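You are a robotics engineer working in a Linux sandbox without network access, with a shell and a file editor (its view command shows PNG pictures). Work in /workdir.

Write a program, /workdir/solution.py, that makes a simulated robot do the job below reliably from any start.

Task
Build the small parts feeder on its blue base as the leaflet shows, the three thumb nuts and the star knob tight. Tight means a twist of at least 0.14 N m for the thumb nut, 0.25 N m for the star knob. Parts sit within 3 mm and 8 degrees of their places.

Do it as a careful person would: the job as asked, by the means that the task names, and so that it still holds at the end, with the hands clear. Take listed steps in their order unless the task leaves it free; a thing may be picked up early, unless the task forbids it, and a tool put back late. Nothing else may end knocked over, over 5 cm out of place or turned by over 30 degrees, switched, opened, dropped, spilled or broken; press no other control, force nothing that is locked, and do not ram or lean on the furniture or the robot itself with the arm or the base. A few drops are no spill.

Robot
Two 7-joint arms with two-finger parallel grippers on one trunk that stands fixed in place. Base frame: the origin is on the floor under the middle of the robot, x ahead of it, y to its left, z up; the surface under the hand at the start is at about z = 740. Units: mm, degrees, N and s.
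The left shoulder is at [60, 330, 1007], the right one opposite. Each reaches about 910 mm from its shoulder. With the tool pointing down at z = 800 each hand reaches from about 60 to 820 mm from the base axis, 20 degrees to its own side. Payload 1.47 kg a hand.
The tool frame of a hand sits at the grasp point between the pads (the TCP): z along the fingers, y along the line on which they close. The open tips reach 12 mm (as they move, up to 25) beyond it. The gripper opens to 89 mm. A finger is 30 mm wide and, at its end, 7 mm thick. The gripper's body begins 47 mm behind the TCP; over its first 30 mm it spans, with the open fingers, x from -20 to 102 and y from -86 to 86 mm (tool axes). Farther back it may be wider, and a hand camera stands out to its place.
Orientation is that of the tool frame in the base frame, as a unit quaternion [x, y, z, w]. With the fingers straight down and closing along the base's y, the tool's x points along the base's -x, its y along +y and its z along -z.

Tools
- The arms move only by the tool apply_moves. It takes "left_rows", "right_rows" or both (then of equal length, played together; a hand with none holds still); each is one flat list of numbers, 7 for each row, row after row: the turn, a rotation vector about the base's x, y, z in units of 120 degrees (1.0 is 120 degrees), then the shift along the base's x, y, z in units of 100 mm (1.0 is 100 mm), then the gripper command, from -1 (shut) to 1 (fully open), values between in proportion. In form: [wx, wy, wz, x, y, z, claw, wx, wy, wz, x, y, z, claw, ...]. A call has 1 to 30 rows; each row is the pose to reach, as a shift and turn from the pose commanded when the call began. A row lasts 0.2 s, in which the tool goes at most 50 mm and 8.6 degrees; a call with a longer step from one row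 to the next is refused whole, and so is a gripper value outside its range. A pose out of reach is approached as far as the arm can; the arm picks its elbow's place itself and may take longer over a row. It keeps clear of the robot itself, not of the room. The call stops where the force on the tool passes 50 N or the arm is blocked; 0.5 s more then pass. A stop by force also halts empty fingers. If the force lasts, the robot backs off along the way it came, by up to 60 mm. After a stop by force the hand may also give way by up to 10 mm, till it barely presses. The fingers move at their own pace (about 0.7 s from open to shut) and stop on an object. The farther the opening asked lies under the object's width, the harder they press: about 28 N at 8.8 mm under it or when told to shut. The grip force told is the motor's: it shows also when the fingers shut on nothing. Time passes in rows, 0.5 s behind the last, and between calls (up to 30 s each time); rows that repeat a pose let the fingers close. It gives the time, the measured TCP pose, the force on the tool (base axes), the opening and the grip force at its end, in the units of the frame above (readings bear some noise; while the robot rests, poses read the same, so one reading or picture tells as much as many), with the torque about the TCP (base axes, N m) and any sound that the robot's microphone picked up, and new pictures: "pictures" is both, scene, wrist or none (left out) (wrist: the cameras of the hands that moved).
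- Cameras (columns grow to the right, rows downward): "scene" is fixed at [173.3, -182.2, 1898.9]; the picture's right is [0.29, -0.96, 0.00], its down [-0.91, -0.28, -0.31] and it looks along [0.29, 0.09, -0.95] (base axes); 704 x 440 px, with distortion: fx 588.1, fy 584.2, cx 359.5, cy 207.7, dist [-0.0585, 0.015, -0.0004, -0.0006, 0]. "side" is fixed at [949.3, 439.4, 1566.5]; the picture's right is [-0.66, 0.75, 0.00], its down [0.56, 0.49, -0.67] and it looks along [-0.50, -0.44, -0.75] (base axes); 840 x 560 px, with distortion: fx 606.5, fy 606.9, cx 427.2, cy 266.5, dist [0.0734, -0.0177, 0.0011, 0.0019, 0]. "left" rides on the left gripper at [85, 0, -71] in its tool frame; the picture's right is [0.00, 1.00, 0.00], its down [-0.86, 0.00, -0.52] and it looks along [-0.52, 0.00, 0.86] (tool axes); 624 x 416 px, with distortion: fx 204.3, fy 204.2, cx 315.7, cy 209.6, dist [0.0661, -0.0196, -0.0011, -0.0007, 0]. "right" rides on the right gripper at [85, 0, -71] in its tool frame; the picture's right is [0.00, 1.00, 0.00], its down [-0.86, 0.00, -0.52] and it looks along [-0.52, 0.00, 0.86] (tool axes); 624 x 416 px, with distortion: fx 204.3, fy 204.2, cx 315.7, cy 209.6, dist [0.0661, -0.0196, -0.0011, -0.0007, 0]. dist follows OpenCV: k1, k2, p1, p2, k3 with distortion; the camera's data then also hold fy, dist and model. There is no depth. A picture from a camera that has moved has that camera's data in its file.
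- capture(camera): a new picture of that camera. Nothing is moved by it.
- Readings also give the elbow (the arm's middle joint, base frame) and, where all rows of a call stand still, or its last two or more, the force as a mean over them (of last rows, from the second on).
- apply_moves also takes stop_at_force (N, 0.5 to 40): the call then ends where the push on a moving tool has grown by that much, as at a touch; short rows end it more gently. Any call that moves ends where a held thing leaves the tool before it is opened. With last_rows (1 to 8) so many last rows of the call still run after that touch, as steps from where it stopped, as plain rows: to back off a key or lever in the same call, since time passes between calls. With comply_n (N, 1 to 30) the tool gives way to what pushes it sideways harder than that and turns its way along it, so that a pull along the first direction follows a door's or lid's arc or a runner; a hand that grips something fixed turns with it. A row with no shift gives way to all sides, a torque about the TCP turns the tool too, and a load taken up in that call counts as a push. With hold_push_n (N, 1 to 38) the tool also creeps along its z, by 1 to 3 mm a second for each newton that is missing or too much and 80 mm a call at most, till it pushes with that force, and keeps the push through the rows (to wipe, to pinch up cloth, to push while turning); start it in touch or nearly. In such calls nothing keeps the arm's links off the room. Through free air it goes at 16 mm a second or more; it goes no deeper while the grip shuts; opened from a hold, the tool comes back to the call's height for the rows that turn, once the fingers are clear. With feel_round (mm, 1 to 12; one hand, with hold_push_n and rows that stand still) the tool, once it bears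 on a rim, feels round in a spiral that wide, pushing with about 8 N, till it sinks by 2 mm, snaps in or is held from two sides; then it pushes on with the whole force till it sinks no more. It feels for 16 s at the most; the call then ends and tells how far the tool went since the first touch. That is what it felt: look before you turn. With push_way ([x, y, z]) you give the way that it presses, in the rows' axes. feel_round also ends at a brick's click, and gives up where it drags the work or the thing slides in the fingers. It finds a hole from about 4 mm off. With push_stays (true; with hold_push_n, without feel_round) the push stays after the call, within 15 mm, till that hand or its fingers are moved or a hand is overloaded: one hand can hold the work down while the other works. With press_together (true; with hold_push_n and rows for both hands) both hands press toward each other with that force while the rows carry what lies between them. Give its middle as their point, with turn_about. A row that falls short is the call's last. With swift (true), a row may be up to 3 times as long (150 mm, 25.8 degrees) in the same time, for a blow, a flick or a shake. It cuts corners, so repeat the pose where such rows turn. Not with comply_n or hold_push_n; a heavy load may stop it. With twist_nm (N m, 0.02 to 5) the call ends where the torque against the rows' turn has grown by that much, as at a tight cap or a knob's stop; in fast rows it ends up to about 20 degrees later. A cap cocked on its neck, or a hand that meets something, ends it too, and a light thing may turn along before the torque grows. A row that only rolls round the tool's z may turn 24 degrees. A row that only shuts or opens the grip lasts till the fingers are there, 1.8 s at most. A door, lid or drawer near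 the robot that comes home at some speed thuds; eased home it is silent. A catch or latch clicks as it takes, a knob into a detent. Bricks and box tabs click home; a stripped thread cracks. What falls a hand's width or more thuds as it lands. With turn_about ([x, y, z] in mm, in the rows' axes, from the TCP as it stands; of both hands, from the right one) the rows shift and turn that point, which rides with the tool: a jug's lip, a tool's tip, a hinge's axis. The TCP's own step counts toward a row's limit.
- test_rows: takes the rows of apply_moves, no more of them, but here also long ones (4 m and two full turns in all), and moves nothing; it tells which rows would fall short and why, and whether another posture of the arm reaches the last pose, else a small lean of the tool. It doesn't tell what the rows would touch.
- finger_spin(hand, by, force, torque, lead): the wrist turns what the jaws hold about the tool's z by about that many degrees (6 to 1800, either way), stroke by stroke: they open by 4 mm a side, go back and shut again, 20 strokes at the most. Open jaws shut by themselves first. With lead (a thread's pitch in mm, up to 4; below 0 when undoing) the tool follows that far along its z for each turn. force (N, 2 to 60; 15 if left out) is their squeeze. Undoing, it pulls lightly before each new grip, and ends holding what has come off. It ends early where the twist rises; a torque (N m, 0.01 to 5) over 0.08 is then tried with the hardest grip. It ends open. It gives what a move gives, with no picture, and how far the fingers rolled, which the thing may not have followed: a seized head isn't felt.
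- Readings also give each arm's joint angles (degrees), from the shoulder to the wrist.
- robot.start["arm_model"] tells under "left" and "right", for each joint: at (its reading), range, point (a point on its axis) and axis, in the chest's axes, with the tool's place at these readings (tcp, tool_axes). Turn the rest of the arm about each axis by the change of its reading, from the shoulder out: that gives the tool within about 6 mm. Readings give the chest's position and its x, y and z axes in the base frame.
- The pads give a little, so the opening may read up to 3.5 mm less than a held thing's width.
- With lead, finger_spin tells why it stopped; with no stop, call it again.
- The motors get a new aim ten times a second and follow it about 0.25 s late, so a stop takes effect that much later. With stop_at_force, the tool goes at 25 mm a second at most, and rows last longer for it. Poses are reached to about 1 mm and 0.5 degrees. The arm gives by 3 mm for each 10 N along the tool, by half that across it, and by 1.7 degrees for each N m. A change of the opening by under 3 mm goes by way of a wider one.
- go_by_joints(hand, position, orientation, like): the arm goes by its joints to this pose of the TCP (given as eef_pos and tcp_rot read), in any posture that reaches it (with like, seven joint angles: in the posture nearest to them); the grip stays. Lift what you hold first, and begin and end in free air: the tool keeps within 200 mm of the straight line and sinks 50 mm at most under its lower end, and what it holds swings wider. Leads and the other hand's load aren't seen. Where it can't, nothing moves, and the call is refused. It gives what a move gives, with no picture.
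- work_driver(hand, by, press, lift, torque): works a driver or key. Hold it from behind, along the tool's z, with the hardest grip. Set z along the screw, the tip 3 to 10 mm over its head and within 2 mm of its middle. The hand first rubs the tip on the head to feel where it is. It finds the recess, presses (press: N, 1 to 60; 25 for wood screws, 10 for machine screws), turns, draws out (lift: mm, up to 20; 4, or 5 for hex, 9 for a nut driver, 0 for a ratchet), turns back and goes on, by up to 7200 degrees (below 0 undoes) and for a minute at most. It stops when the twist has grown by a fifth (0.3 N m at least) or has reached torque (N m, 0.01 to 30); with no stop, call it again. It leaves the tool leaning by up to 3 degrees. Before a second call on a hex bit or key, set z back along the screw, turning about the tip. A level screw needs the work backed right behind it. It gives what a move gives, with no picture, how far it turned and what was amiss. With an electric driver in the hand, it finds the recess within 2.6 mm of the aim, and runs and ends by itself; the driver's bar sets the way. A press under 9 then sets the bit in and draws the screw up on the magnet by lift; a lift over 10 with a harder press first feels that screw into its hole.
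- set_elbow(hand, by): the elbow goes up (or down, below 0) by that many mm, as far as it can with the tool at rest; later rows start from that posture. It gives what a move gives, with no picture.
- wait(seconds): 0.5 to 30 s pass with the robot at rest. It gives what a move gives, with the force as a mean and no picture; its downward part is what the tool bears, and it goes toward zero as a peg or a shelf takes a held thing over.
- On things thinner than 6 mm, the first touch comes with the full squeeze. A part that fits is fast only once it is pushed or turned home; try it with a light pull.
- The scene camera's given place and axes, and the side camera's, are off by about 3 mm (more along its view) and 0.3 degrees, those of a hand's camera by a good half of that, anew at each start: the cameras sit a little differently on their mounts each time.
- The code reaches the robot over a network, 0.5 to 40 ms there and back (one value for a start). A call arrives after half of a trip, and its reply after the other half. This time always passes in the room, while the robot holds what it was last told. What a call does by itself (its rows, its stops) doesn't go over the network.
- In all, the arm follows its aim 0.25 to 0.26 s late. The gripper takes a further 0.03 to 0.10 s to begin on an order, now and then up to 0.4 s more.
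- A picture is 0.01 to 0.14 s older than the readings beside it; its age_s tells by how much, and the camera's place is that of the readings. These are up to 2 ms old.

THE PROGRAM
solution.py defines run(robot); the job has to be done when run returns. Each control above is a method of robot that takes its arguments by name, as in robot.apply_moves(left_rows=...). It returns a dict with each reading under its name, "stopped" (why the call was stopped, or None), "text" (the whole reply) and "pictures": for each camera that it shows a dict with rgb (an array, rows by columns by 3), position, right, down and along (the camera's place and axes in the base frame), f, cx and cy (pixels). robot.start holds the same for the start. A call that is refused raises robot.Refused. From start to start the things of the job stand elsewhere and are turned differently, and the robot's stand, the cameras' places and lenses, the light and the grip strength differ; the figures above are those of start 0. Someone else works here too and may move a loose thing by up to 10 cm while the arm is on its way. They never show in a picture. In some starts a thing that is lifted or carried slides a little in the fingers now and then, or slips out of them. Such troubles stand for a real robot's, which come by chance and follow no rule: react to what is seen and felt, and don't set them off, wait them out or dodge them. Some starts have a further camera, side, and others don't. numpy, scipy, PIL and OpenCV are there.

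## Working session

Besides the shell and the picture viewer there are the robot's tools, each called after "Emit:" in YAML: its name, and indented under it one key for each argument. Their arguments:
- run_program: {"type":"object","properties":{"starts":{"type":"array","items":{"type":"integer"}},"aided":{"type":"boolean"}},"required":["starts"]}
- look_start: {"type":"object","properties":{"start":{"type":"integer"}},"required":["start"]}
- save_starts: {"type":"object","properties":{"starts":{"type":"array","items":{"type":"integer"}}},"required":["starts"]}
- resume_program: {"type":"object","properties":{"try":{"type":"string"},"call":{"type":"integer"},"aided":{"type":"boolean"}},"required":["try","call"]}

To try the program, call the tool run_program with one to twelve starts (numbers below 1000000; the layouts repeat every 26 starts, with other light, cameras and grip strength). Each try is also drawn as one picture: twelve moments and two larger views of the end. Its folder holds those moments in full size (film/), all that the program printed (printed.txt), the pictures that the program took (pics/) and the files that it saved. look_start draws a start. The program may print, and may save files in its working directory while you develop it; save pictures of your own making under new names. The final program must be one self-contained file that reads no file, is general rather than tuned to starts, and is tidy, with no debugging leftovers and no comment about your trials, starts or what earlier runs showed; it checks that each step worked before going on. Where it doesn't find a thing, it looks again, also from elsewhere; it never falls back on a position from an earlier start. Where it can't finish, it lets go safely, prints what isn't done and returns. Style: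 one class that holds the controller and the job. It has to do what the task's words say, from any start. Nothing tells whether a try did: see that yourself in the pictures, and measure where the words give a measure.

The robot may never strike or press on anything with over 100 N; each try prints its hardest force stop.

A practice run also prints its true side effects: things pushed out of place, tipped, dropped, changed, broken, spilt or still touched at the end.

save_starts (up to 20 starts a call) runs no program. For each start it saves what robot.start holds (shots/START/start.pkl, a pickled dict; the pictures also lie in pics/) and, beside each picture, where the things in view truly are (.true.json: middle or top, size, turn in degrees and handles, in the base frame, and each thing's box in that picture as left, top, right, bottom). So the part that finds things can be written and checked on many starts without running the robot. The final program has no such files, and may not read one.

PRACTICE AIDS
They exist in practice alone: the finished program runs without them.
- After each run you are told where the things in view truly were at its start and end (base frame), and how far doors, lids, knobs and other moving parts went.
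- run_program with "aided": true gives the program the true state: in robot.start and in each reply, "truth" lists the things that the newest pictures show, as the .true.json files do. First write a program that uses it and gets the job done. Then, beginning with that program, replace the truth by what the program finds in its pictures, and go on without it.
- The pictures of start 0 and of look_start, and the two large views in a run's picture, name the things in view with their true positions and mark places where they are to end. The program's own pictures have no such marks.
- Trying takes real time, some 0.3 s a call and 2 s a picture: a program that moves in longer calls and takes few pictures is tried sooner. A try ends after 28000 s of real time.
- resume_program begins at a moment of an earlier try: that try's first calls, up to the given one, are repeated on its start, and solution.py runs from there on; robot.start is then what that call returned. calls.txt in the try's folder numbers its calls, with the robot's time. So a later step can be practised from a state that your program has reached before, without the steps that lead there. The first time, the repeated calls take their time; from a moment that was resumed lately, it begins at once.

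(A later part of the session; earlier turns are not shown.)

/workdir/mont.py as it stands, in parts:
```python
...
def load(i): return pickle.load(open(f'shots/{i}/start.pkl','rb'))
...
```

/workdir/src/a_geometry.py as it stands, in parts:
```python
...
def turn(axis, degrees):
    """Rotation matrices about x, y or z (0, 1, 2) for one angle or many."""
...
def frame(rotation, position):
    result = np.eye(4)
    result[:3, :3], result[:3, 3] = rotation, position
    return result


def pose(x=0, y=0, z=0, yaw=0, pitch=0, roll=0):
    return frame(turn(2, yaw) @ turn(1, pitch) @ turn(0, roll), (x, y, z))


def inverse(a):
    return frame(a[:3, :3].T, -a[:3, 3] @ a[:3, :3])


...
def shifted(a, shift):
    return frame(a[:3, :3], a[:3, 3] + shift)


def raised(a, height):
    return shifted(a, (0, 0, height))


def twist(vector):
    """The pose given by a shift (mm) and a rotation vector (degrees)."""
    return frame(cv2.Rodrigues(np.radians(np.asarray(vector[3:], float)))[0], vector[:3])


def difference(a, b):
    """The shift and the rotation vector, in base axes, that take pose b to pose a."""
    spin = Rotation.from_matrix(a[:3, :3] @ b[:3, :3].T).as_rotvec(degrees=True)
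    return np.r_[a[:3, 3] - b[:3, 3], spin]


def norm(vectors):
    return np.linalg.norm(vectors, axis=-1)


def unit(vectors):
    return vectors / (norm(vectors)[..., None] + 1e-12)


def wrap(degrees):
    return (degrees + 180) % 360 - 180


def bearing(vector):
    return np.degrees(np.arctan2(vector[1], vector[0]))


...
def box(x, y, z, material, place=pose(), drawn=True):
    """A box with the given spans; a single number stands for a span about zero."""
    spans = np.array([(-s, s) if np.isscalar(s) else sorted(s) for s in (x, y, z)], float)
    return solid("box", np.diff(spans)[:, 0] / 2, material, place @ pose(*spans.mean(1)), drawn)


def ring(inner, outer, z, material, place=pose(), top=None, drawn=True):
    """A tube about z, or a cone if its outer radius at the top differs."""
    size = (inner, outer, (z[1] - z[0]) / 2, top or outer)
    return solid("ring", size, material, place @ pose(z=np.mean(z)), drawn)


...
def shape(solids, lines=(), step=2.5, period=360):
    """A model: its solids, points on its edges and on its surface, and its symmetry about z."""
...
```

View /workdir/v/m18.png

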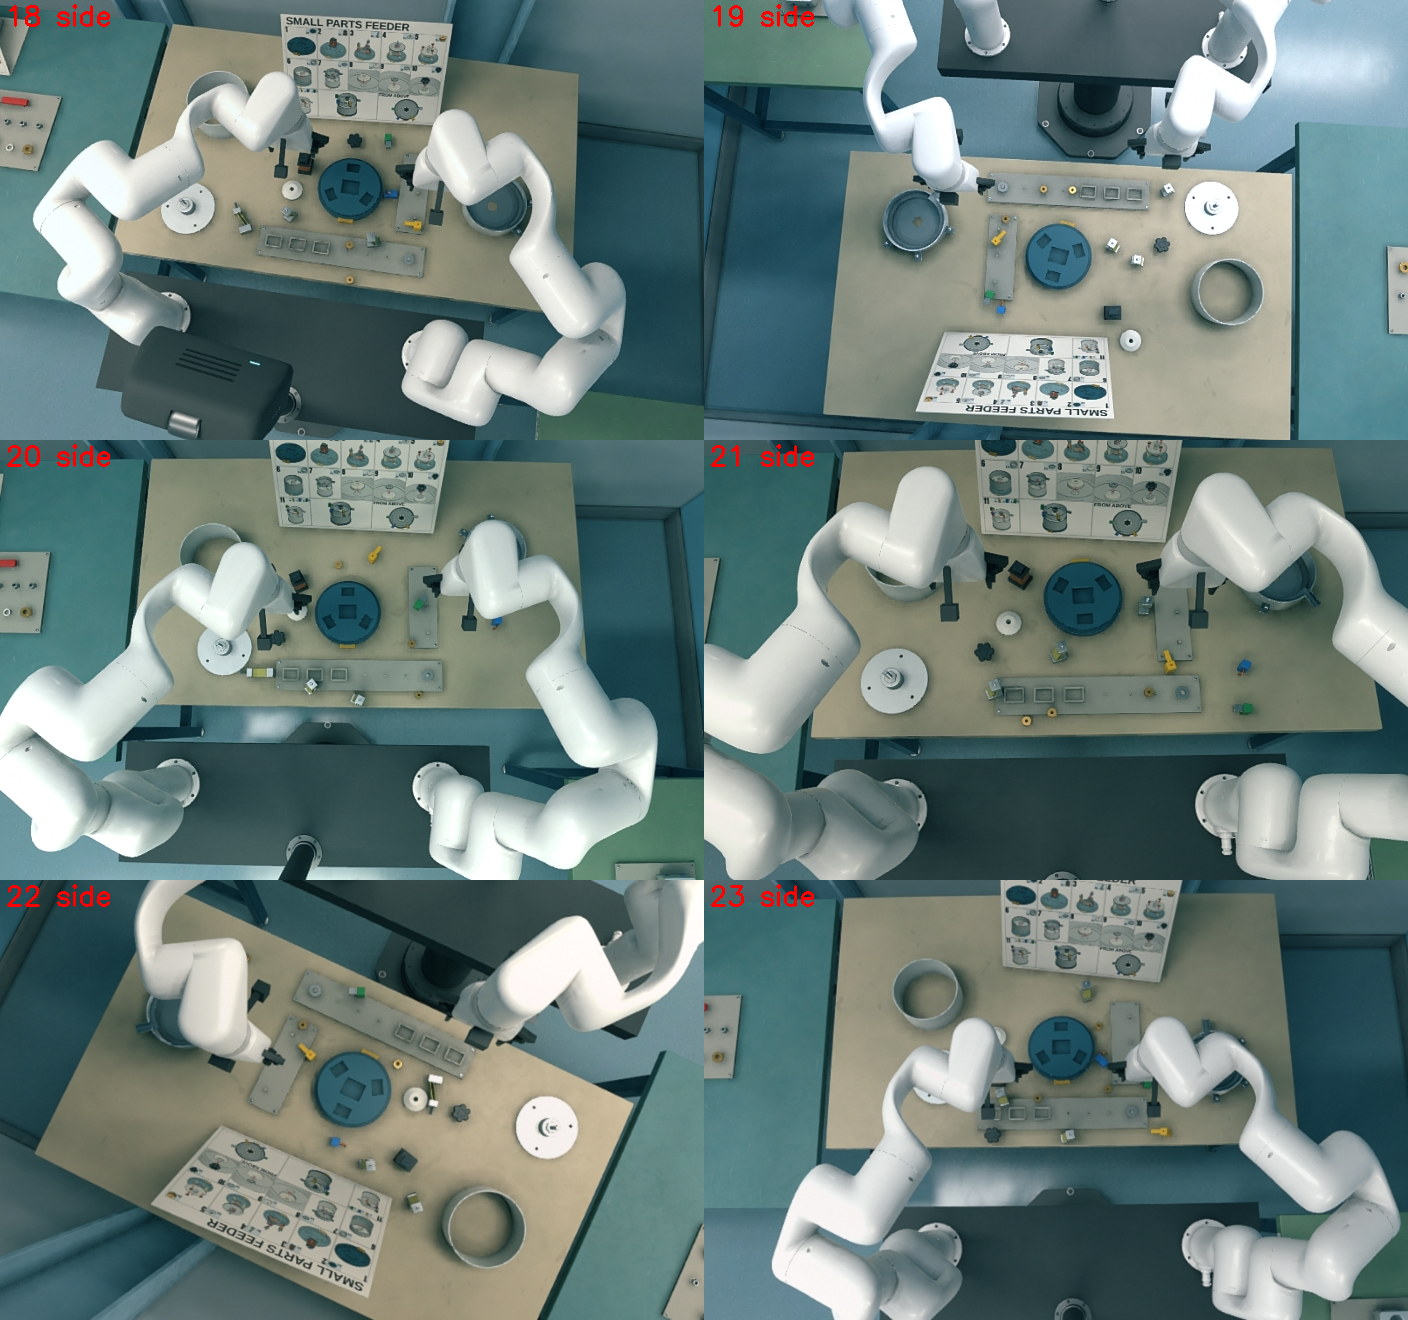

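```bash
cd /workdir && python3 - <<'E'
import pickle,numpy as np
for i in range(26):
    s=pickle.load(open(f'shots/{i}/start.pkl','rb'))
    if i==0: print(s.keys()); print(s['arm_model']['left']); print({k:v for k,v in s['pictures']['left'].items() if k!='rgb'})
    print(i,s['chest position'],np.round(s['left_eef_pos']),np.round(s['right_eef_pos']),s['left_tcp_rot'],s['right_tcp_rot'],list(s['pictures']),[ (p['rgb'].shape[:2],round(p['f'])) for p in s['pictures'].values()])
E
```

```text
dict_keys(['stopped', 'text', 't', 'left_eef_pos', 'left_tcp_rot', 'left_wrist_force', 'left_ft_torque', 'left_opening', 'left_grip_force', 'left_joint angles', 'left_elbow', 'right_eef_pos', 'right_tcp_rot', 'right_wrist_force', 'right_ft_torque', 'right_opening', 'right_grip_force', 'right_joint angles', 'right_elbow', 'chest position', 'chest axes', 'pictures', 'arm_model'])
{'at': [39.9, -12.57, -1.33, 113.45, -0.29, 79.12, -141.34], 'range': [[-175.0, 175.0], [-116.0, 118.0], [-175.0, 175.0], [-3.0, 181.0], [-175.0, 175.0], [-95.0, 178.0], [-175.0, 175.0]], 'point': [[60.0, 330.0, 0.0], [60.0, 330.0, 0.0], [11.1, 370.9, 286.0], [51.1, 339.0, 297.4], [325.5, 120.1, 308.9], [325.5, 120.1, 308.9], [384.8, 72.6, 211.9]], 'axis': [[0.0, 0.0, -1.0], [0.6414, 0.7672, 0.0], [0.167, -0.1396, -0.976], [0.6239, 0.7815, -0.005], [-0.7669, 0.6134, 0.1887], [0.6246, 0.7809, 0.0], [0.0, 0.0, 1.0]], 'slides': [False, False, False, False, False, False, False], 'tcp': [384.8, 72.6, 62.1], 'tool_axes': [[-1.0, 0.0, 0.0], [0.0, 1.0, 0.0], [0.0, 0.0, -1.0]]}
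{'position': array([ 299.5,   71.8, 1139.5]), 'right': array([8.e-04, 1.e+00, 1.e-04]), 'down': array([ 8.559e-01, -7.000e-04,  5.171e-01]), 'along': array([ 5.171e-01, -4.000e-04, -8.559e-01]), 'f': 204.3, 'cx': 315.7, 'cy': 209.6, 'fy': 204.2, 'dist': array([ 0.0661, -0.0196, -0.0011, -0.0007,  0.    ]), 'model': 'radial', 'age_s': 0.018}
0 [-0.1, 0.2, 1007.0] [ 385.   72. 1069.] [ 440. -365. 1021.] [0.0, 1.0, 0.0, 0.0] [0.0, 1.0, 0.0, 0.0] ['scene', 'right', 'left', 'side'] [((440, 704), 588), ((416, 624), 204), ((416, 624), 204), ((560, 840), 606)]
1 [-0.1, 0.0, 1006.9] [ 431.  169. 1042.] [ 479. -296. 1014.] [0.0, 1.0, 0.0, 0.0] [0.0, 1.0, 0.0, 0.0] ['scene', 'right', 'left', 'side'] [((440, 704), 588), ((416, 624), 204), ((416, 624), 204), ((560, 840), 729)]
2 [0.0, -0.0, 1006.9] [ 452.  101. 1001.] [ 490. -308. 1010.] [0.0, 1.0, 0.0, 0.0] [0.0, 1.0, 0.0, 0.0] ['scene', 'right', 'left', 'side'] [((440, 704), 473), ((416, 624), 204), ((416, 624), 204), ((560, 840), 769)]
3 [-0.0, -0.1, 1007.0] [ 389.  251. 1085.] [ 435. -158. 1031.] [0.0, 1.0, 0.0, 0.0] [0.0, 1.0, 0.0, 0.0] ['scene', 'right', 'left', 'side'] [((440, 704), 566), ((416, 624), 204), ((416, 624), 204), ((560, 840), 769)]
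4 [-0.1, 0.1, 1007.0] [ 435.  158. 1006.] [ 570. -337.  994.] [0.0, 1.0, 0.0, 0.0] [0.001, 1.0, 0.0, 0.001] ['scene', 'right', 'left', 'side'] [((440, 704), 588), ((416, 624), 204), ((416, 624), 204), ((560, 840), 676)]
5 [0.1, 0.0, 1007.1] [ 386.   65. 1080.] [ 425. -248. 1006.] [0.0, 1.0, -0.001, 0.001] [0.0, 1.0, 0.0, 0.0] ['scene', 'right', 'left', 'side'] [((440, 704), 576), ((416, 624), 204), ((416, 624), 204), ((560, 840), 769)]
6 [0.1, 0.1, 1006.9] [ 376.  109. 1071.] [ 478. -286. 1008.] [0.0, 1.0, 0.0, 0.0] [0.0, 1.0, 0.0, 0.0] ['scene', 'right', 'left', 'side'] [((440, 704), 588), ((416, 624), 204), ((416, 624), 204), ((560, 840), 615)]
7 [0.0, 0.0, 1006.9] [ 428.  176. 1066.] [ 409. -217. 1087.] [0.0, 1.0, 0.0, 0.0] [0.0, 1.0, 0.0, 0.0] ['scene', 'right', 'left', 'side'] [((440, 704), 537), ((416, 624), 204), ((416, 624), 204), ((560, 840), 700)]
8 [0.1, 0.1, 1007.2] [ 430.  172. 1048.] [ 434. -162. 1018.] [0.0, 1.0, 0.0, 0.0] [-0.001, 1.0, 0.0, 0.0] ['scene', 'right', 'left', 'side'] [((440, 704), 544), ((416, 624), 204), ((416, 624), 204), ((560, 840), 583)]
9 [-0.1, -0.0, 1007.1] [ 376.  111. 1070.] [ 408. -219. 1066.] [0.0, 1.0, 0.0, 0.0] [0.0, 1.0, 0.0, 0.0] ['scene', 'right', 'left', 'side'] [((440, 704), 588), ((416, 624), 204), ((416, 624), 204), ((560, 840), 632)]
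10 [-0.0, -0.1, 1007.1] [ 388.   53. 1055.] [ 434. -365. 1044.] [0.0, 1.0, -0.001, 0.001] [0.0, 1.0, 0.0, 0.0] ['scene', 'right', 'left', 'side'] [((440, 704), 523), ((416, 624), 204), ((416, 624), 204), ((560, 840), 768)]
11 [-0.1, -0.1, 1007.1] [442. 136. 992.] [ 380. -263. 1091.] [0.0, 1.0, 0.0, 0.0] [-0.001, 1.0, 0.0, 0.0] ['scene', 'right', 'left', 'side'] [((440, 704), 567), ((416, 624), 204), ((416, 624), 204), ((560, 840), 672)]
12 [-0.0, 0.1, 1007.2] [ 441.  141. 1006.] [ 439. -244. 1012.] [0.0, 1.0, 0.0, 0.0] [0.0, 1.0, 0.0, 0.0] ['scene', 'right', 'left', 'side'] [((440, 704), 586), ((416, 624), 204), ((416, 624), 204), ((560, 840), 669)]
13 [-0.1, 0.1, 1007.0] [ 443.  134. 1000.] [ 400. -233. 1092.] [0.0, 1.0, 0.0, 0.0] [-0.001, 1.0, 0.0, 0.0] ['scene', 'right', 'left', 'side'] [((440, 704), 436), ((416, 624), 204), ((416, 624), 204), ((560, 840), 704)]
14 [-0.1, 0.0, 1007.0] [ 378.  102. 1065.] [ 388. -253. 1099.] [0.0, 1.0, 0.0, 0.0] [0.0, 1.0, 0.0, 0.001] ['scene', 'right', 'left', 'side'] [((440, 704), 588), ((416, 624), 204), ((416, 624), 204), ((560, 840), 592)]
15 [-0.1, -0.1, 1007.0] [ 384.   76. 1092.] [ 468. -336. 1007.] [0.0, 1.0, 0.0, 0.0] [0.0, 1.0, 0.0, 0.0] ['scene', 'right', 'left', 'side'] [((440, 704), 588), ((416, 624), 204), ((416, 624), 204), ((560, 840), 769)]
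16 [-0.2, -0.1, 1006.9] [437. 152. 997.] [ 387. -254. 1090.] [0.0, 1.0, 0.0, 0.0] [-0.001, 1.0, 0.0, 0.0] ['scene', 'right', 'left', 'side'] [((440, 704), 542), ((416, 624), 204), ((416, 624), 204), ((560, 840), 585)]
17 [-0.0, -0.4, 1007.2] [ 390.   39. 1086.] [ 395. -241. 1059.] [-0.001, 1.0, 0.0, 0.0] [0.0, 1.0, 0.0, 0.0] ['scene', 'right', 'left', 'side'] [((440, 704), 515), ((416, 624), 204), ((416, 624), 204), ((560, 840), 685)]
18 [0.0, 0.1, 1007.1] [460.  48. 994.] [ 374. -273. 1099.] [0.0, 1.0, 0.0, 0.0] [0.0, 1.0, 0.0, 0.001] ['scene', 'right', 'left', 'side'] [((440, 704), 588), ((416, 624), 204), ((416, 624), 204), ((560, 840), 769)]
19 [-0.1, 0.2, 1007.0] [ 446.  124. 1038.] [ 541. -320. 1012.] [0.0, 1.0, 0.0, 0.0] [0.0, 1.0, 0.0, 0.001] ['scene', 'right', 'left', 'side'] [((440, 704), 588), ((416, 624), 204), ((416, 624), 204), ((560, 840), 769)]
20 [-0.0, -0.2, 1006.9] [460.  50. 992.] [ 502. -342.  994.] [0.0, 1.0, 0.0, 0.0] [0.0, 1.0, 0.0, 0.0] ['scene', 'right', 'left', 'side'] [((440, 704), 480), ((416, 624), 204), ((416, 624), 204), ((560, 840), 626)]
21 [0.0, -0.1, 1007.0] [ 432.  165. 1038.] [ 413. -208. 1046.] [0.0, 1.0, 0.0, 0.0] [0.0, 1.0, 0.0, 0.0] ['scene', 'right', 'left', 'side'] [((440, 704), 588), ((416, 624), 204), ((416, 624), 204), ((560, 840), 682)]
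22 [-0.1, 0.1, 1006.9] [ 385.   72. 1069.] [ 583. -280.  994.] [0.0, 1.0, 0.0, 0.0] [0.0, 1.0, 0.0, 0.0] ['scene', 'right', 'left', 'side'] [((440, 704), 544), ((416, 624), 204), ((416, 624), 204), ((560, 840), 768)]
23 [0.0, 0.0, 1007.3] [ 434.  162. 1012.] [ 435. -158. 1003.] [0.0, 1.0, 0.0, 0.0] [0.0, 1.0, 0.0, 0.0] ['scene', 'right', 'left', 'side'] [((440, 704), 588), ((416, 624), 204), ((416, 624), 204), ((560, 840), 680)]
24 [0.0, -0.1, 1006.9] [ 462.   17. 1033.] [ 440. -413. 1013.] [0.0, 1.0, 0.0, 0.0] [0.0, 1.0, 0.0, 0.0] ['scene', 'right', 'left', 'side'] [((440, 704), 588), ((416, 624), 204), ((416, 624), 204), ((560, 840), 739)]
25 [-0.0, -0.1, 1006.9] [516. 102. 997.] [ 387. -254. 1099.] [0.0, 1.0, 0.0, 0.0] [0.0, 1.0, 0.0, 0.001] ['scene', 'right', 'left', 'side'] [((440, 704), 502), ((416, 624), 204), ((416, 624), 204), ((560, 840), 549)]
```

```bash
cd /workdir && cat > src/b_arm.py <<'E'


# ---------------------------------------------------------------- the arms

TABLE = 740
HANDS = ("left", "right")
SIDE = {"left": -1, "right": 1}
OTHER = {"left": "right", "right": "left"}
SHOULDER = {hand: np.array([60, -330 * side, 1007]) for hand, side in SIDE.items()}
LIMITS = np.array([(-175, 175), (-116, 118), (-175, 175), (-3, 181), (-175, 175), (-95, 178), (-175, 175)])
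UPPER_ARM, FOREARM, WRIST = np.array([(52.5, 0, 293), (-77.5, 0, 342.5), (-76, 0, 246.8)])
DOWN = pose(pitch=180)
HAND_CAMERA = pose(85, 0, -71, pitch=-31.14) @ pose(yaw=90)
OPEN = 89
PAD = 16
PARK = {hand: pose(250, -520 * side, 1050, yaw=180 - 45 * side) @ DOWN for hand, side in SIDE.items()}


def tip_depth(opening):
    """How far the fingertips reach beyond the TCP."""
    return np.sqrt(55 ** 2 - (opening / 2 - 8.7) ** 2) - 29.7


def gripper(opening):
    """The solids of the hand in its tool frame; the first four are the fingers."""
    tip, half = tip_depth(opening), opening / 2
    parts = [(PAD, (half, half + 7), (tip - 42, tip)), (8, (half, half + 12), (tip - 42, tip - 16)),
             (14, (half, half + 33), (tip - 68, tip - 42)), (19, (0, 58 + 0.31 * opening), (-90, -47))]
    return ([box(x, side * np.array(y), z, "black") for x, y, z in parts for side in (-1, 1)]
            + [box(28, 55, (-110, -75), "white"), box(38, 53, (-160, -110), "white"),
               ring(0, 48, (-290, -160), "white"), box((68, 104), 22, (-105, -57), "black"),
               box((30, 88), 15, (-138, -92), "black")])


def skeleton(hand, joints):
    """The bends of the arm from the shoulder to the flange, and the pose of the tool."""
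    q = np.asarray(joints) * ([SIDE[hand], 1] * 4)[:7]
    upper = turn(2, q[0]) @ turn(1, q[1]) @ turn(2, q[2])
    fore = upper @ turn(1, q[3])
    last = fore @ turn(2, q[4]) @ turn(1, q[5])
    links = [SHOULDER[hand], upper @ UPPER_ARM, fore @ FOREARM, last @ (WRIST * (1, 0, 0)), last @ (0, 0, 97)]
    bends = np.cumsum(links, 0)
    return bends, frame(last @ turn(2, q[6] + 180), bends[2] + last @ WRIST)


def postures(hand, tool):
    """Joint angles that give a tool pose: up to four for each angle of the last joint."""
    def angle(y, x):
        return np.degrees(np.arctan2(y, x))

    side = SIDE[hand]
    roll = np.tile(np.arange(-171.0, 172, 2), 2)
    branch = np.repeat([1, -1], len(roll) // 2)
    last = tool[:3, :3] @ turn(2, -180 - side * roll)
    reach = tool[:3, 3] - last @ WRIST - SHOULDER[hand]
    way, axis = unit(reach), last[:, :, 1]
    along = (axis * way).sum(1)
    across = axis - way * along[:, None]
    upper, fore = norm(UPPER_ARM), norm(FOREARM)
    with np.errstate(invalid="ignore", divide="ignore"):
        bend = 22.91 + np.degrees(np.arccos((norm(reach) ** 2 - upper ** 2 - fore ** 2) / (2 * upper * fore)))
        span = UPPER_ARM + turn(1, bend) @ FOREARM
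        slope = angle(span[:, 0], span[:, 2])
        cosine = -along / norm(across) / np.tan(np.radians(bend - slope))
        plane = unit(across) * cosine[:, None] + np.cross(way, unit(across)) * (branch * np.sqrt(1 - cosine ** 2))[:, None]
    a = np.stack([plane, np.cross(way, plane), way], 2) @ turn(1, -slope)
    b = (a @ turn(1, bend)).transpose(0, 2, 1) @ last
    q = np.c_[side * angle(a[:, 1, 2], a[:, 0, 2]), angle(norm(a[:, :2, 2]), a[:, 2, 2]),
              side * angle(a[:, 2, 1], -a[:, 2, 0]), bend, side * angle(-b[:, 0, 1], b[:, 1, 1]),
              angle(-b[:, 2, 0], b[:, 2, 2]), roll]
    q = np.vstack([q, wrap(q * (1, -1, 1, 1, 1, 1, 1) + (180, 0, 180, 0, 0, 0, 0))])
    return q[((q > LIMITS[:, 0] + 3) & (q < LIMITS[:, 1] - 3)).all(1)]


def strain(joints):
    """How awkward postures are: elbow off the top, joints near their stops, a stretched arm or wrist."""
    q = np.asarray(joints).T
    room = np.minimum(joints - LIMITS[:, 0], LIMITS[:, 1] - joints)
    return ((q[2] / 50) ** 2 + (q[4] / 120) ** 2 + (np.maximum(25 - room, 0) ** 2).sum(-1) / 100
            + (np.maximum(25 - np.abs(q[5]), 0) / 12) ** 2 + (np.maximum(55 - q[3], 0) / 12) ** 2
            + (np.maximum(np.abs(q[0]) - 80, 0) / 15) ** 2)


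def posture(hand, tool):
    """The most comfortable joint angles for a tool pose, or None if it is out of reach."""
    found = postures(hand, tool)
    if len(found) == 0 or strain(found).min() > 8:
        return None
    return found[strain(found).argmin()]


def arm_balls(bends):
    """Rows of centre and radius that cover the links of an arm."""
    return np.array([(*centre, radius) for a, b, radius in zip(bends, bends[1:], (70, 62, 55, 50))
                     for centre in np.linspace(a, b, int(norm(b - a) / 50) + 2)])


def hand_balls(opening):
    """Rows of centre and radius that cover the hand, in its tool frame."""
    tip, half = tip_depth(opening), opening / 2
    pairs = [(-8, half + 4, tip - 9, 13), (8, half + 4, tip - 9, 13), (0, half + 6, tip - 30, 20),
             (0, half + 17, tip - 55, 25), (0, half / 2 + 35, -70, 32), (0, 22, -80, 38), (0, 18, -130, 48)]
    return np.array([(x, side * y, z, r) for x, y, z, r in pairs for side in (-1, 1)]
                    + [(86, 0, -80, 33), (58, 0, -115, 30)])


def between(a, b, share):
    """The pose a share of the way from a to b, along a straight line and the shortest turn."""
    step = difference(b, a) * share
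    return frame(twist(step)[:3, :3] @ a[:3, :3], a[:3, 3] + step[:3])
E
cat > src/m_motion.py <<'E'

    # ------------------------------------------------------------ moving

    def note(self, reply):
        self.reading.update(reply)
        return reply

    def tool(self, hand):
        """The measured pose of a hand's TCP."""
        rotation = Rotation.from_quat(self.reading[f"{hand}_tcp_rot"]).as_matrix()
        return frame(rotation, self.reading[f"{hand}_eef_pos"])

    def joints(self, hand):
        return np.array(self.reading[f"{hand}_joint angles"])

    def opening(self, hand):
        return float(np.clip(self.reading[f"{hand}_opening"], 0, OPEN))

    def send(self, hand, path, **options):
        """Play a list of tool poses. True if nothing stopped it."""
        for first in range(0, len(path), 30):
            rows = [[*step[3:] / 120, *step[:3] / 100, 2 * self.claw[hand] / OPEN - 1]
                    for step in (difference(goal, self.aim[hand]) for goal in path[first:first + 30])]
            reply = self.note(self.robot.apply_moves(**{f"{hand}_rows": np.ravel(rows).tolist()}, **options))
            self.aim[hand] = path[first:first + 30][-1]
            if reply["stopped"] or "hold_push_n" in options or "comply_n" in options:
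                self.aim[hand] = self.tool(hand)
            if reply["stopped"]:
                return False
        return True

    def glide(self, hand, goal, step=35, **options):
        """Move the tool along a straight line, so many mm a row. True if nothing stopped it."""
        start = self.aim[hand]
        change = difference(goal, start)
        count = int(max(norm(change[:3]) / step, norm(change[3:]) / 8)) + 1
        return self.send(hand, [between(start, goal, (i + 1) / count) for i in range(count)], **options)

    def set_claw(self, hand, opening):
        self.claw[hand] = float(np.clip(opening, 0, OPEN))
        self.send(hand, [self.aim[hand]])

    def settle(self, hand, goal, tolerance=0.35):
        """Correct the tool's place until it reads as the goal; the joints stick a little."""
        for _ in range(4):
            error = difference(goal, self.tool(hand))
            if norm(error[:2]) < tolerance and abs(error[2]) < 2 * tolerance:
                return
            self.send(hand, [shifted(self.aim[hand], np.clip(0.8 * error[:3], -4, 4))])

    def swing_to(self, hand, goal, joints):
        """Go to a pose by the joints. True if the hand got there."""
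        try:
            reply = self.note(self.robot.go_by_joints(
                hand=hand, position=goal[:3, 3].tolist(), like=joints.tolist(),
                orientation=Rotation.from_matrix(goal[:3, :3]).as_quat().tolist()))
        except self.robot.Refused:
            return False
        self.aim[hand] = self.tool(hand) if reply["stopped"] else goal
        return not reply["stopped"]
E
cat > collect_main.py <<'E'


class C:
#METHODS
    def __init__(self, robot):
        self.robot, self.reading = robot, dict(robot.start)
        self.aim = {h: self.tool(h) for h in HANDS}
        self.claw = {h: OPEN for h in HANDS}
        self.log = []

    def snap(self, cam, tag):
        r = self.robot.capture(camera=cam)
        self.log.append(dict(tag=tag, cam=cam, pic=r['pictures'][cam], truth=r.get('truth'), st={k: v for k, v in self.reading.items() if k not in ('pictures', 'text', 'arm_model', 'truth')}))
        return r

    def go(self, h, T):
        q = posture(h, T)
        if q is None:
            print('no ik', h, T[:3, 3]); return False
        t = self.reading['t']
        ok = self.swing_to(h, T, q)
        e0 = difference(self.tool(h), T)
        self.send(h, [T])
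        print(h, ok, q.round(), (self.joints(h) - q).round(), e0[:3].round(1), difference(self.tool(h), T)[:3].round(1), round(self.reading['t'] - t, 1))
        return ok


def run(robot):
    import pickle, time
    np.set_printoptions(suppress=True, linewidth=200)
    t0 = time.time()
    c = C(robot)
    for h in HANDS:
        c.go(h, PARK[h])
    truth = []
    for cam in robot.start['pictures']:
        truth += c.snap(cam, 'park').get('truth') or []
    b = [t for t in truth if t['name'] == 'feeder base'][0]
    base = pose(*b['centre'][:2], 774)
    for h in HANDS:
        s = -SIDE[h]
        for x, y in ((330, 400), (560, 400), (560, 130), (330, 130)):
            cam = pose(x, s * y, 1040, yaw=-90) @ pose(roll=180)
            T = cam @ inverse(HAND_CAMERA)
            if T[0, 0] < 0: T = cam @ pose(yaw=180) @ inverse(HAND_CAMERA)
            if c.go(h, T): c.snap(h, 'survey')
        az = bearing(base[:3, 3] - SHOULDER[h])
        for yaw, tilt, dist in ((-130, 0, 230), (-45, -15, 200), (45, -15, 230), (130, 0, 200)):
            for extra in (0, -15, -30):
                R = pose(yaw=az) @ pose(pitch=extra) @ pose(yaw=180 + yaw) @ pose(pitch=tilt) @ DOWN
                T = frame(R[:3, :3], base[:3, 3] - (R @ HAND_CAMERA)[:3, 2] * dist - R[:3, :3] @ HAND_CAMERA[:3, 3])
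                if posture(h, T) is not None: break
            if c.go(h, T): c.snap(h, 'base')
        c.go(h, raised(c.aim[h], 80))
        c.go(h, PARK[h])
    print('wall', t0, time.time())
    pickle.dump(c.log, open('log.pkl', 'wb'))
E
python3 - <<'E'
s=open('/workdir/src/a_geometry.py').read()+open('/workdir/src/b_arm.py').read()+open('/workdir/collect_main.py').read().replace('#METHODS',open('/workdir/src/m_motion.py').read())
open('/workdir/solution.py','w').write(s)
E
python3 - <<'E'
import time;t=time.time()
from solution import *
print(time.time()-t)
np.set_printoptions(suppress=True,precision=3,linewidth=200)
print(HAND_CAMERA)
for h in HANDS:
    q=posture(h,PARK[h]);print(q,skeleton(h,q)[1],PARK[h])
    s=-SIDE[h]
    for x, y in ((330, 400), (560, 400), (560, 130), (330, 130)):
        cam = pose(x, s * y, 1040, yaw=-90) @ pose(roll=180)
        T = cam @ inverse(HAND_CAMERA)
        if T[0, 0] < 0: T = cam @ pose(yaw=180) @ inverse(HAND_CAMERA)
        print(T[:3,3],T[:3,2],posture(h,T))
    for bx,by in((532,-67),(665,-100),(408,20)):
      base=pose(bx,by,774);az = bearing(base[:3, 3] - SHOULDER[h])
      for yaw, tilt, dist in ((-130, 0, 230), (-45, -15, 200), (45, -15, 230), (130, 0, 200)):
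            for extra in (0, -15, -30):
                R = pose(yaw=az) @ pose(pitch=extra) @ pose(yaw=180 + yaw) @ pose(pitch=tilt) @ DOWN
                T = frame(R[:3, :3], base[:3, 3] - (R @ HAND_CAMERA)[:3, 2] * dist - R[:3, :3] @ HAND_CAMERA[:3, 3])
                if posture(h, T) is not None: break
            print(extra,T[:3,3]-base[:3,3],T[:3,2],(T@HAND_CAMERA)[:3,3]-base[:3,3],posture(h,T))
E
```

```text
1.4579637050628662
[[  0.     -0.856  -0.517  85.   ]
 [  1.      0.      0.      0.   ]
 [  0.     -0.517   0.856 -71.   ]
 [  0.      0.      0.      1.   ]]
[-43.144 -41.902  -1.287 138.651  -0.865  83.244   1.   ] [[   0.707    0.707   -0.     249.997]
 [   0.707   -0.707   -0.     519.997]
 [  -0.      -0.      -1.    1049.994]
 [   0.       0.       0.       1.   ]] [[   0.707    0.707   -0.     250.   ]
 [   0.707   -0.707   -0.     520.   ]
 [  -0.       0.      -1.    1050.   ]
 [   0.       0.       0.       1.   ]]
[293.964 400.    935.275] [ 0.517 -0.    -0.856] [ -53.598  -39.214    3.336  160.265 -141.862  -44.541  105.   ]
[523.964 400.    935.275] [ 0.517 -0.    -0.856] [-21.641 -12.905  14.512 148.29   27.009  14.684 -31.   ]
[523.964 130.    935.275] [ 0.517 -0.    -0.856] [ 21.561  -4.89    3.089 138.363 -35.354  21.456  55.   ]
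[293.964 130.    935.275] [ 0.517 -0.    -0.856] [ 76.345 -49.217 -20.035 165.565 -52.44   57.264  89.   ]
0 [-33.431  -5.854 125.858] [ 0.  0. -1.] [-117.157  -20.516  196.858] [  41.338   27.481    1.518   91.156   -0.798   61.374 -127.   ]
0 [  3.76  -43.565  91.999] [-0.022  0.258 -0.966] [  12.4   -143.673  138.58 ] [ 48.606  55.739  -5.125  48.6    -5.304  87.374 -39.   ]
-15 [ 41.571  25.423 120.904] [-0.062 -0.187 -0.98 ] [130.6    43.382 184.287] [29.992 33.469  3.139 83.846 10.698 60.321 31.   ]
0 [  0.022  18.426 100.181] [-0. -0. -1.] [  0.121 103.426 171.181] [ 37.998  30.949   0.916  90.113  -0.55   58.942 129.   ]
-15 [-58.79    9.887 115.923] [ 0.211 -0.15  -0.966] [-154.507   -1.967  170.363] [  37.433   36.402    0.37    83.406   -1.148   45.21  -127.   ]
-30 [-33.58  -14.067  95.133] [ 0.37  -0.039 -0.928] [-43.572 -94.133 170.998] [ 42.599  43.714  -2.804  76.396 -15.363  42.796 -27.   ]
-30 [ 13.431  47.153 120.783] [ 0.158 -0.337 -0.928] [ 85.762  82.912 196.648] [26.518 43.114  3.245 73.094 14.482 46.897 27.   ]
-15 [-22.282  33.154  93.702] [ 0.211 -0.15  -0.966] [-42.556 127.448 148.142] [ 33.457  41.338   0.995  78.97   -0.462  44.701 129.   ]
0 [-33.584  -4.903 125.858] [ 0.  0. -1.] [-117.693  -17.18   196.858] [ 12.799  35.337  49.009  92.372 151.359 -65.617  77.   ]
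0 [  2.521 -43.654  91.999] [-0.015  0.258 -0.966] [   8.314 -143.967  138.58 ] [ 50.849  20.6    -1.938 106.     -9.262  65.648 -33.   ]
0 [ 65.249   3.768 112.786] [-0.258 -0.015 -0.966] [165.562   9.561 159.367] [29.598 22.281  3.719 99.908  7.918 70.165 33.   ]
0 [  0.545  18.418 100.181] [-0. -0. -1.] [  3.059 103.381 171.181] [ 29.555   4.236  10.463 128.366  -1.043  47.473 129.   ]
[-43.144 -41.902  -1.287 138.651  -0.865  83.244   1.   ] [[   0.707   -0.707   -0.     249.997]
 [  -0.707   -0.707    0.    -519.997]
 [  -0.       0.      -1.    1049.994]
 [   0.       0.       0.       1.   ]] [[   0.707   -0.707   -0.     250.   ]
 [  -0.707   -0.707    0.    -520.   ]
 [  -0.       0.      -1.    1050.   ]
 [   0.       0.       0.       1.   ]]
[ 293.964 -400.     935.275] [ 0.517 -0.    -0.856] [ -53.598  -39.214    3.336  160.265 -141.862  -44.541  105.   ]
[ 523.964 -400.     935.275] [ 0.517 -0.    -0.856] [-21.641 -12.905  14.512 148.29   27.009  14.684 -31.   ]
[ 523.964 -130.     935.275] [ 0.517 -0.    -0.856] [ 21.561  -4.89    3.089 138.363 -35.354  21.456  55.   ]
[ 293.964 -130.     935.275] [ 0.517 -0.    -0.856] [ 76.345 -49.217 -20.035 165.565 -52.44   57.264  89.   ]
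0 [ -6.402 -33.331 125.858] [ 0.  0. -1.] [ -22.437 -116.805  196.858] [ 26.863  13.27   -0.649 111.819   0.182  54.911 127.   ]
0 [ 42.06  -11.96   91.999] [-0.249  0.071 -0.966] [138.708 -39.442 138.58 ] [21.397 34.613  1.372 84.322  8.875 73.1   35.   ]
0 [ 17.876  62.866 112.786] [-0.071 -0.249 -0.966] [ 45.359 159.514 159.367] [ 38.8    37.317  -2.382  76.449  -7.756  78.363 -35.   ]
0 [-17.217   6.565 100.181] [ 0. -0. -1.] [-96.638  36.851 171.181] [  32.549   16.957   -2.043  111.269    0.758   51.787 -129.   ]
0 [-11.153 -32.055 125.858] [ 0.  0. -1.] [ -39.086 -112.335  196.858] [ 19.732  33.856  -1.758  81.144   1.08   65.016 127.   ]
-15 [ 16.647 -26.75   96.866] [ 0.003  0.197 -0.98 ] [ 94.776 -73.059 160.249] [15.372 38.998 -0.886 78.817 13.339 59.759 31.   ]
-15 [ -1.982  48.689 120.904] [ 0.133 -0.145 -0.98 ] [ 25.651 135.205 184.287] [ 27.992  40.352   0.435  72.539 -12.499  64.797 -31.   ]
0 [-16.087   8.985 100.181] [ 0. -0. -1.] [-90.296  50.434 171.181] [  22.604   37.323   -0.713   79.806    0.486   62.874 -129.   ]
0 [  3.055 -33.802 125.858] [-0.  0. -1.] [  10.706 -118.457  196.858] [ 40.164   5.005   1.881 122.612  -0.207  52.386 127.   ]
0 [43.727  0.125 91.999] [-0.259 -0.001 -0.966] [144.206   0.413 138.58 ] [38.637 25.527 -0.704 98.583 10.169 68.165 33.   ]
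0 [ -0.187  65.358 112.786] [ 0.001 -0.259 -0.966] [ -0.475 165.837 159.367] [ 54.295  27.447  -0.739  92.046  -8.929  72.847 -33.   ]
0 [-18.361   1.553 100.181] [ 0. -0. -1.] [-103.058    8.719  171.181] [  51.211    8.929   -4.491  122.31     0.926   48.791 -129.   ]
```

```bash
cd /workdir && python3 - <<'E'
s=open('collect_main.py').read()
old=s[s.index("        for x, y in ((330"):s.index("            if c.go(h, T): c.snap(h, 'survey')")]
new='''        for x, y, tilt in ((340, 400, 0), (540, 400, 22), (540, 130, 22), (340, 130, 0)):
            T = pose(x, s * y, 945, pitch=-tilt) @ pose(yaw=180) @ DOWN
'''
open('collect_main.py','w').write(s.replace(old,new))
s=open('/workdir/src/a_geometry.py').read()+open('/workdir/src/b_arm.py').read()+open('/workdir/collect_main.py').read().replace('#METHODS',open('/workdir/src/m_motion.py').read())
open('/workdir/solution.py','w').write(s)
from solution import *
np.set_printoptions(suppress=True,precision=3,linewidth=200)
for x, y, tilt in ((340, 400, 0), (540, 400, 22), (540, 130, 22), (340, 130, 0)):
    T = pose(x, y, 945, pitch=-tilt) @ pose(yaw=180) @ DOWN
    print(T[:3,2],(T@HAND_CAMERA)[:3,2:].T,posture('left',T))
E
```

```text
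[-0.  0. -1.] [[  -0.517    0.      -0.856]
 [ 425.     400.    1016.   ]] [-15.852 -35.73    1.637 152.26    1.068  63.462 -15.   ]
[ 0.375  0.    -0.927] [[  -0.159    0.      -0.987]
 [ 592.214  400.    1042.672]] [-11.227  -8.259   2.163 137.775   7.623  28.936 -15.   ]
[ 0.375  0.    -0.927] [[  -0.159    0.      -0.987]
 [ 592.214  130.    1042.672]] [  2.799  -0.995  22.027 128.908 -16.147  32.94   37.   ]
[-0.  0. -1.] [[  -0.517    0.      -0.856]
 [ 425.     130.    1016.   ]] [ 34.046 -23.159   1.381 143.342   0.628  59.812  35.   ]
```

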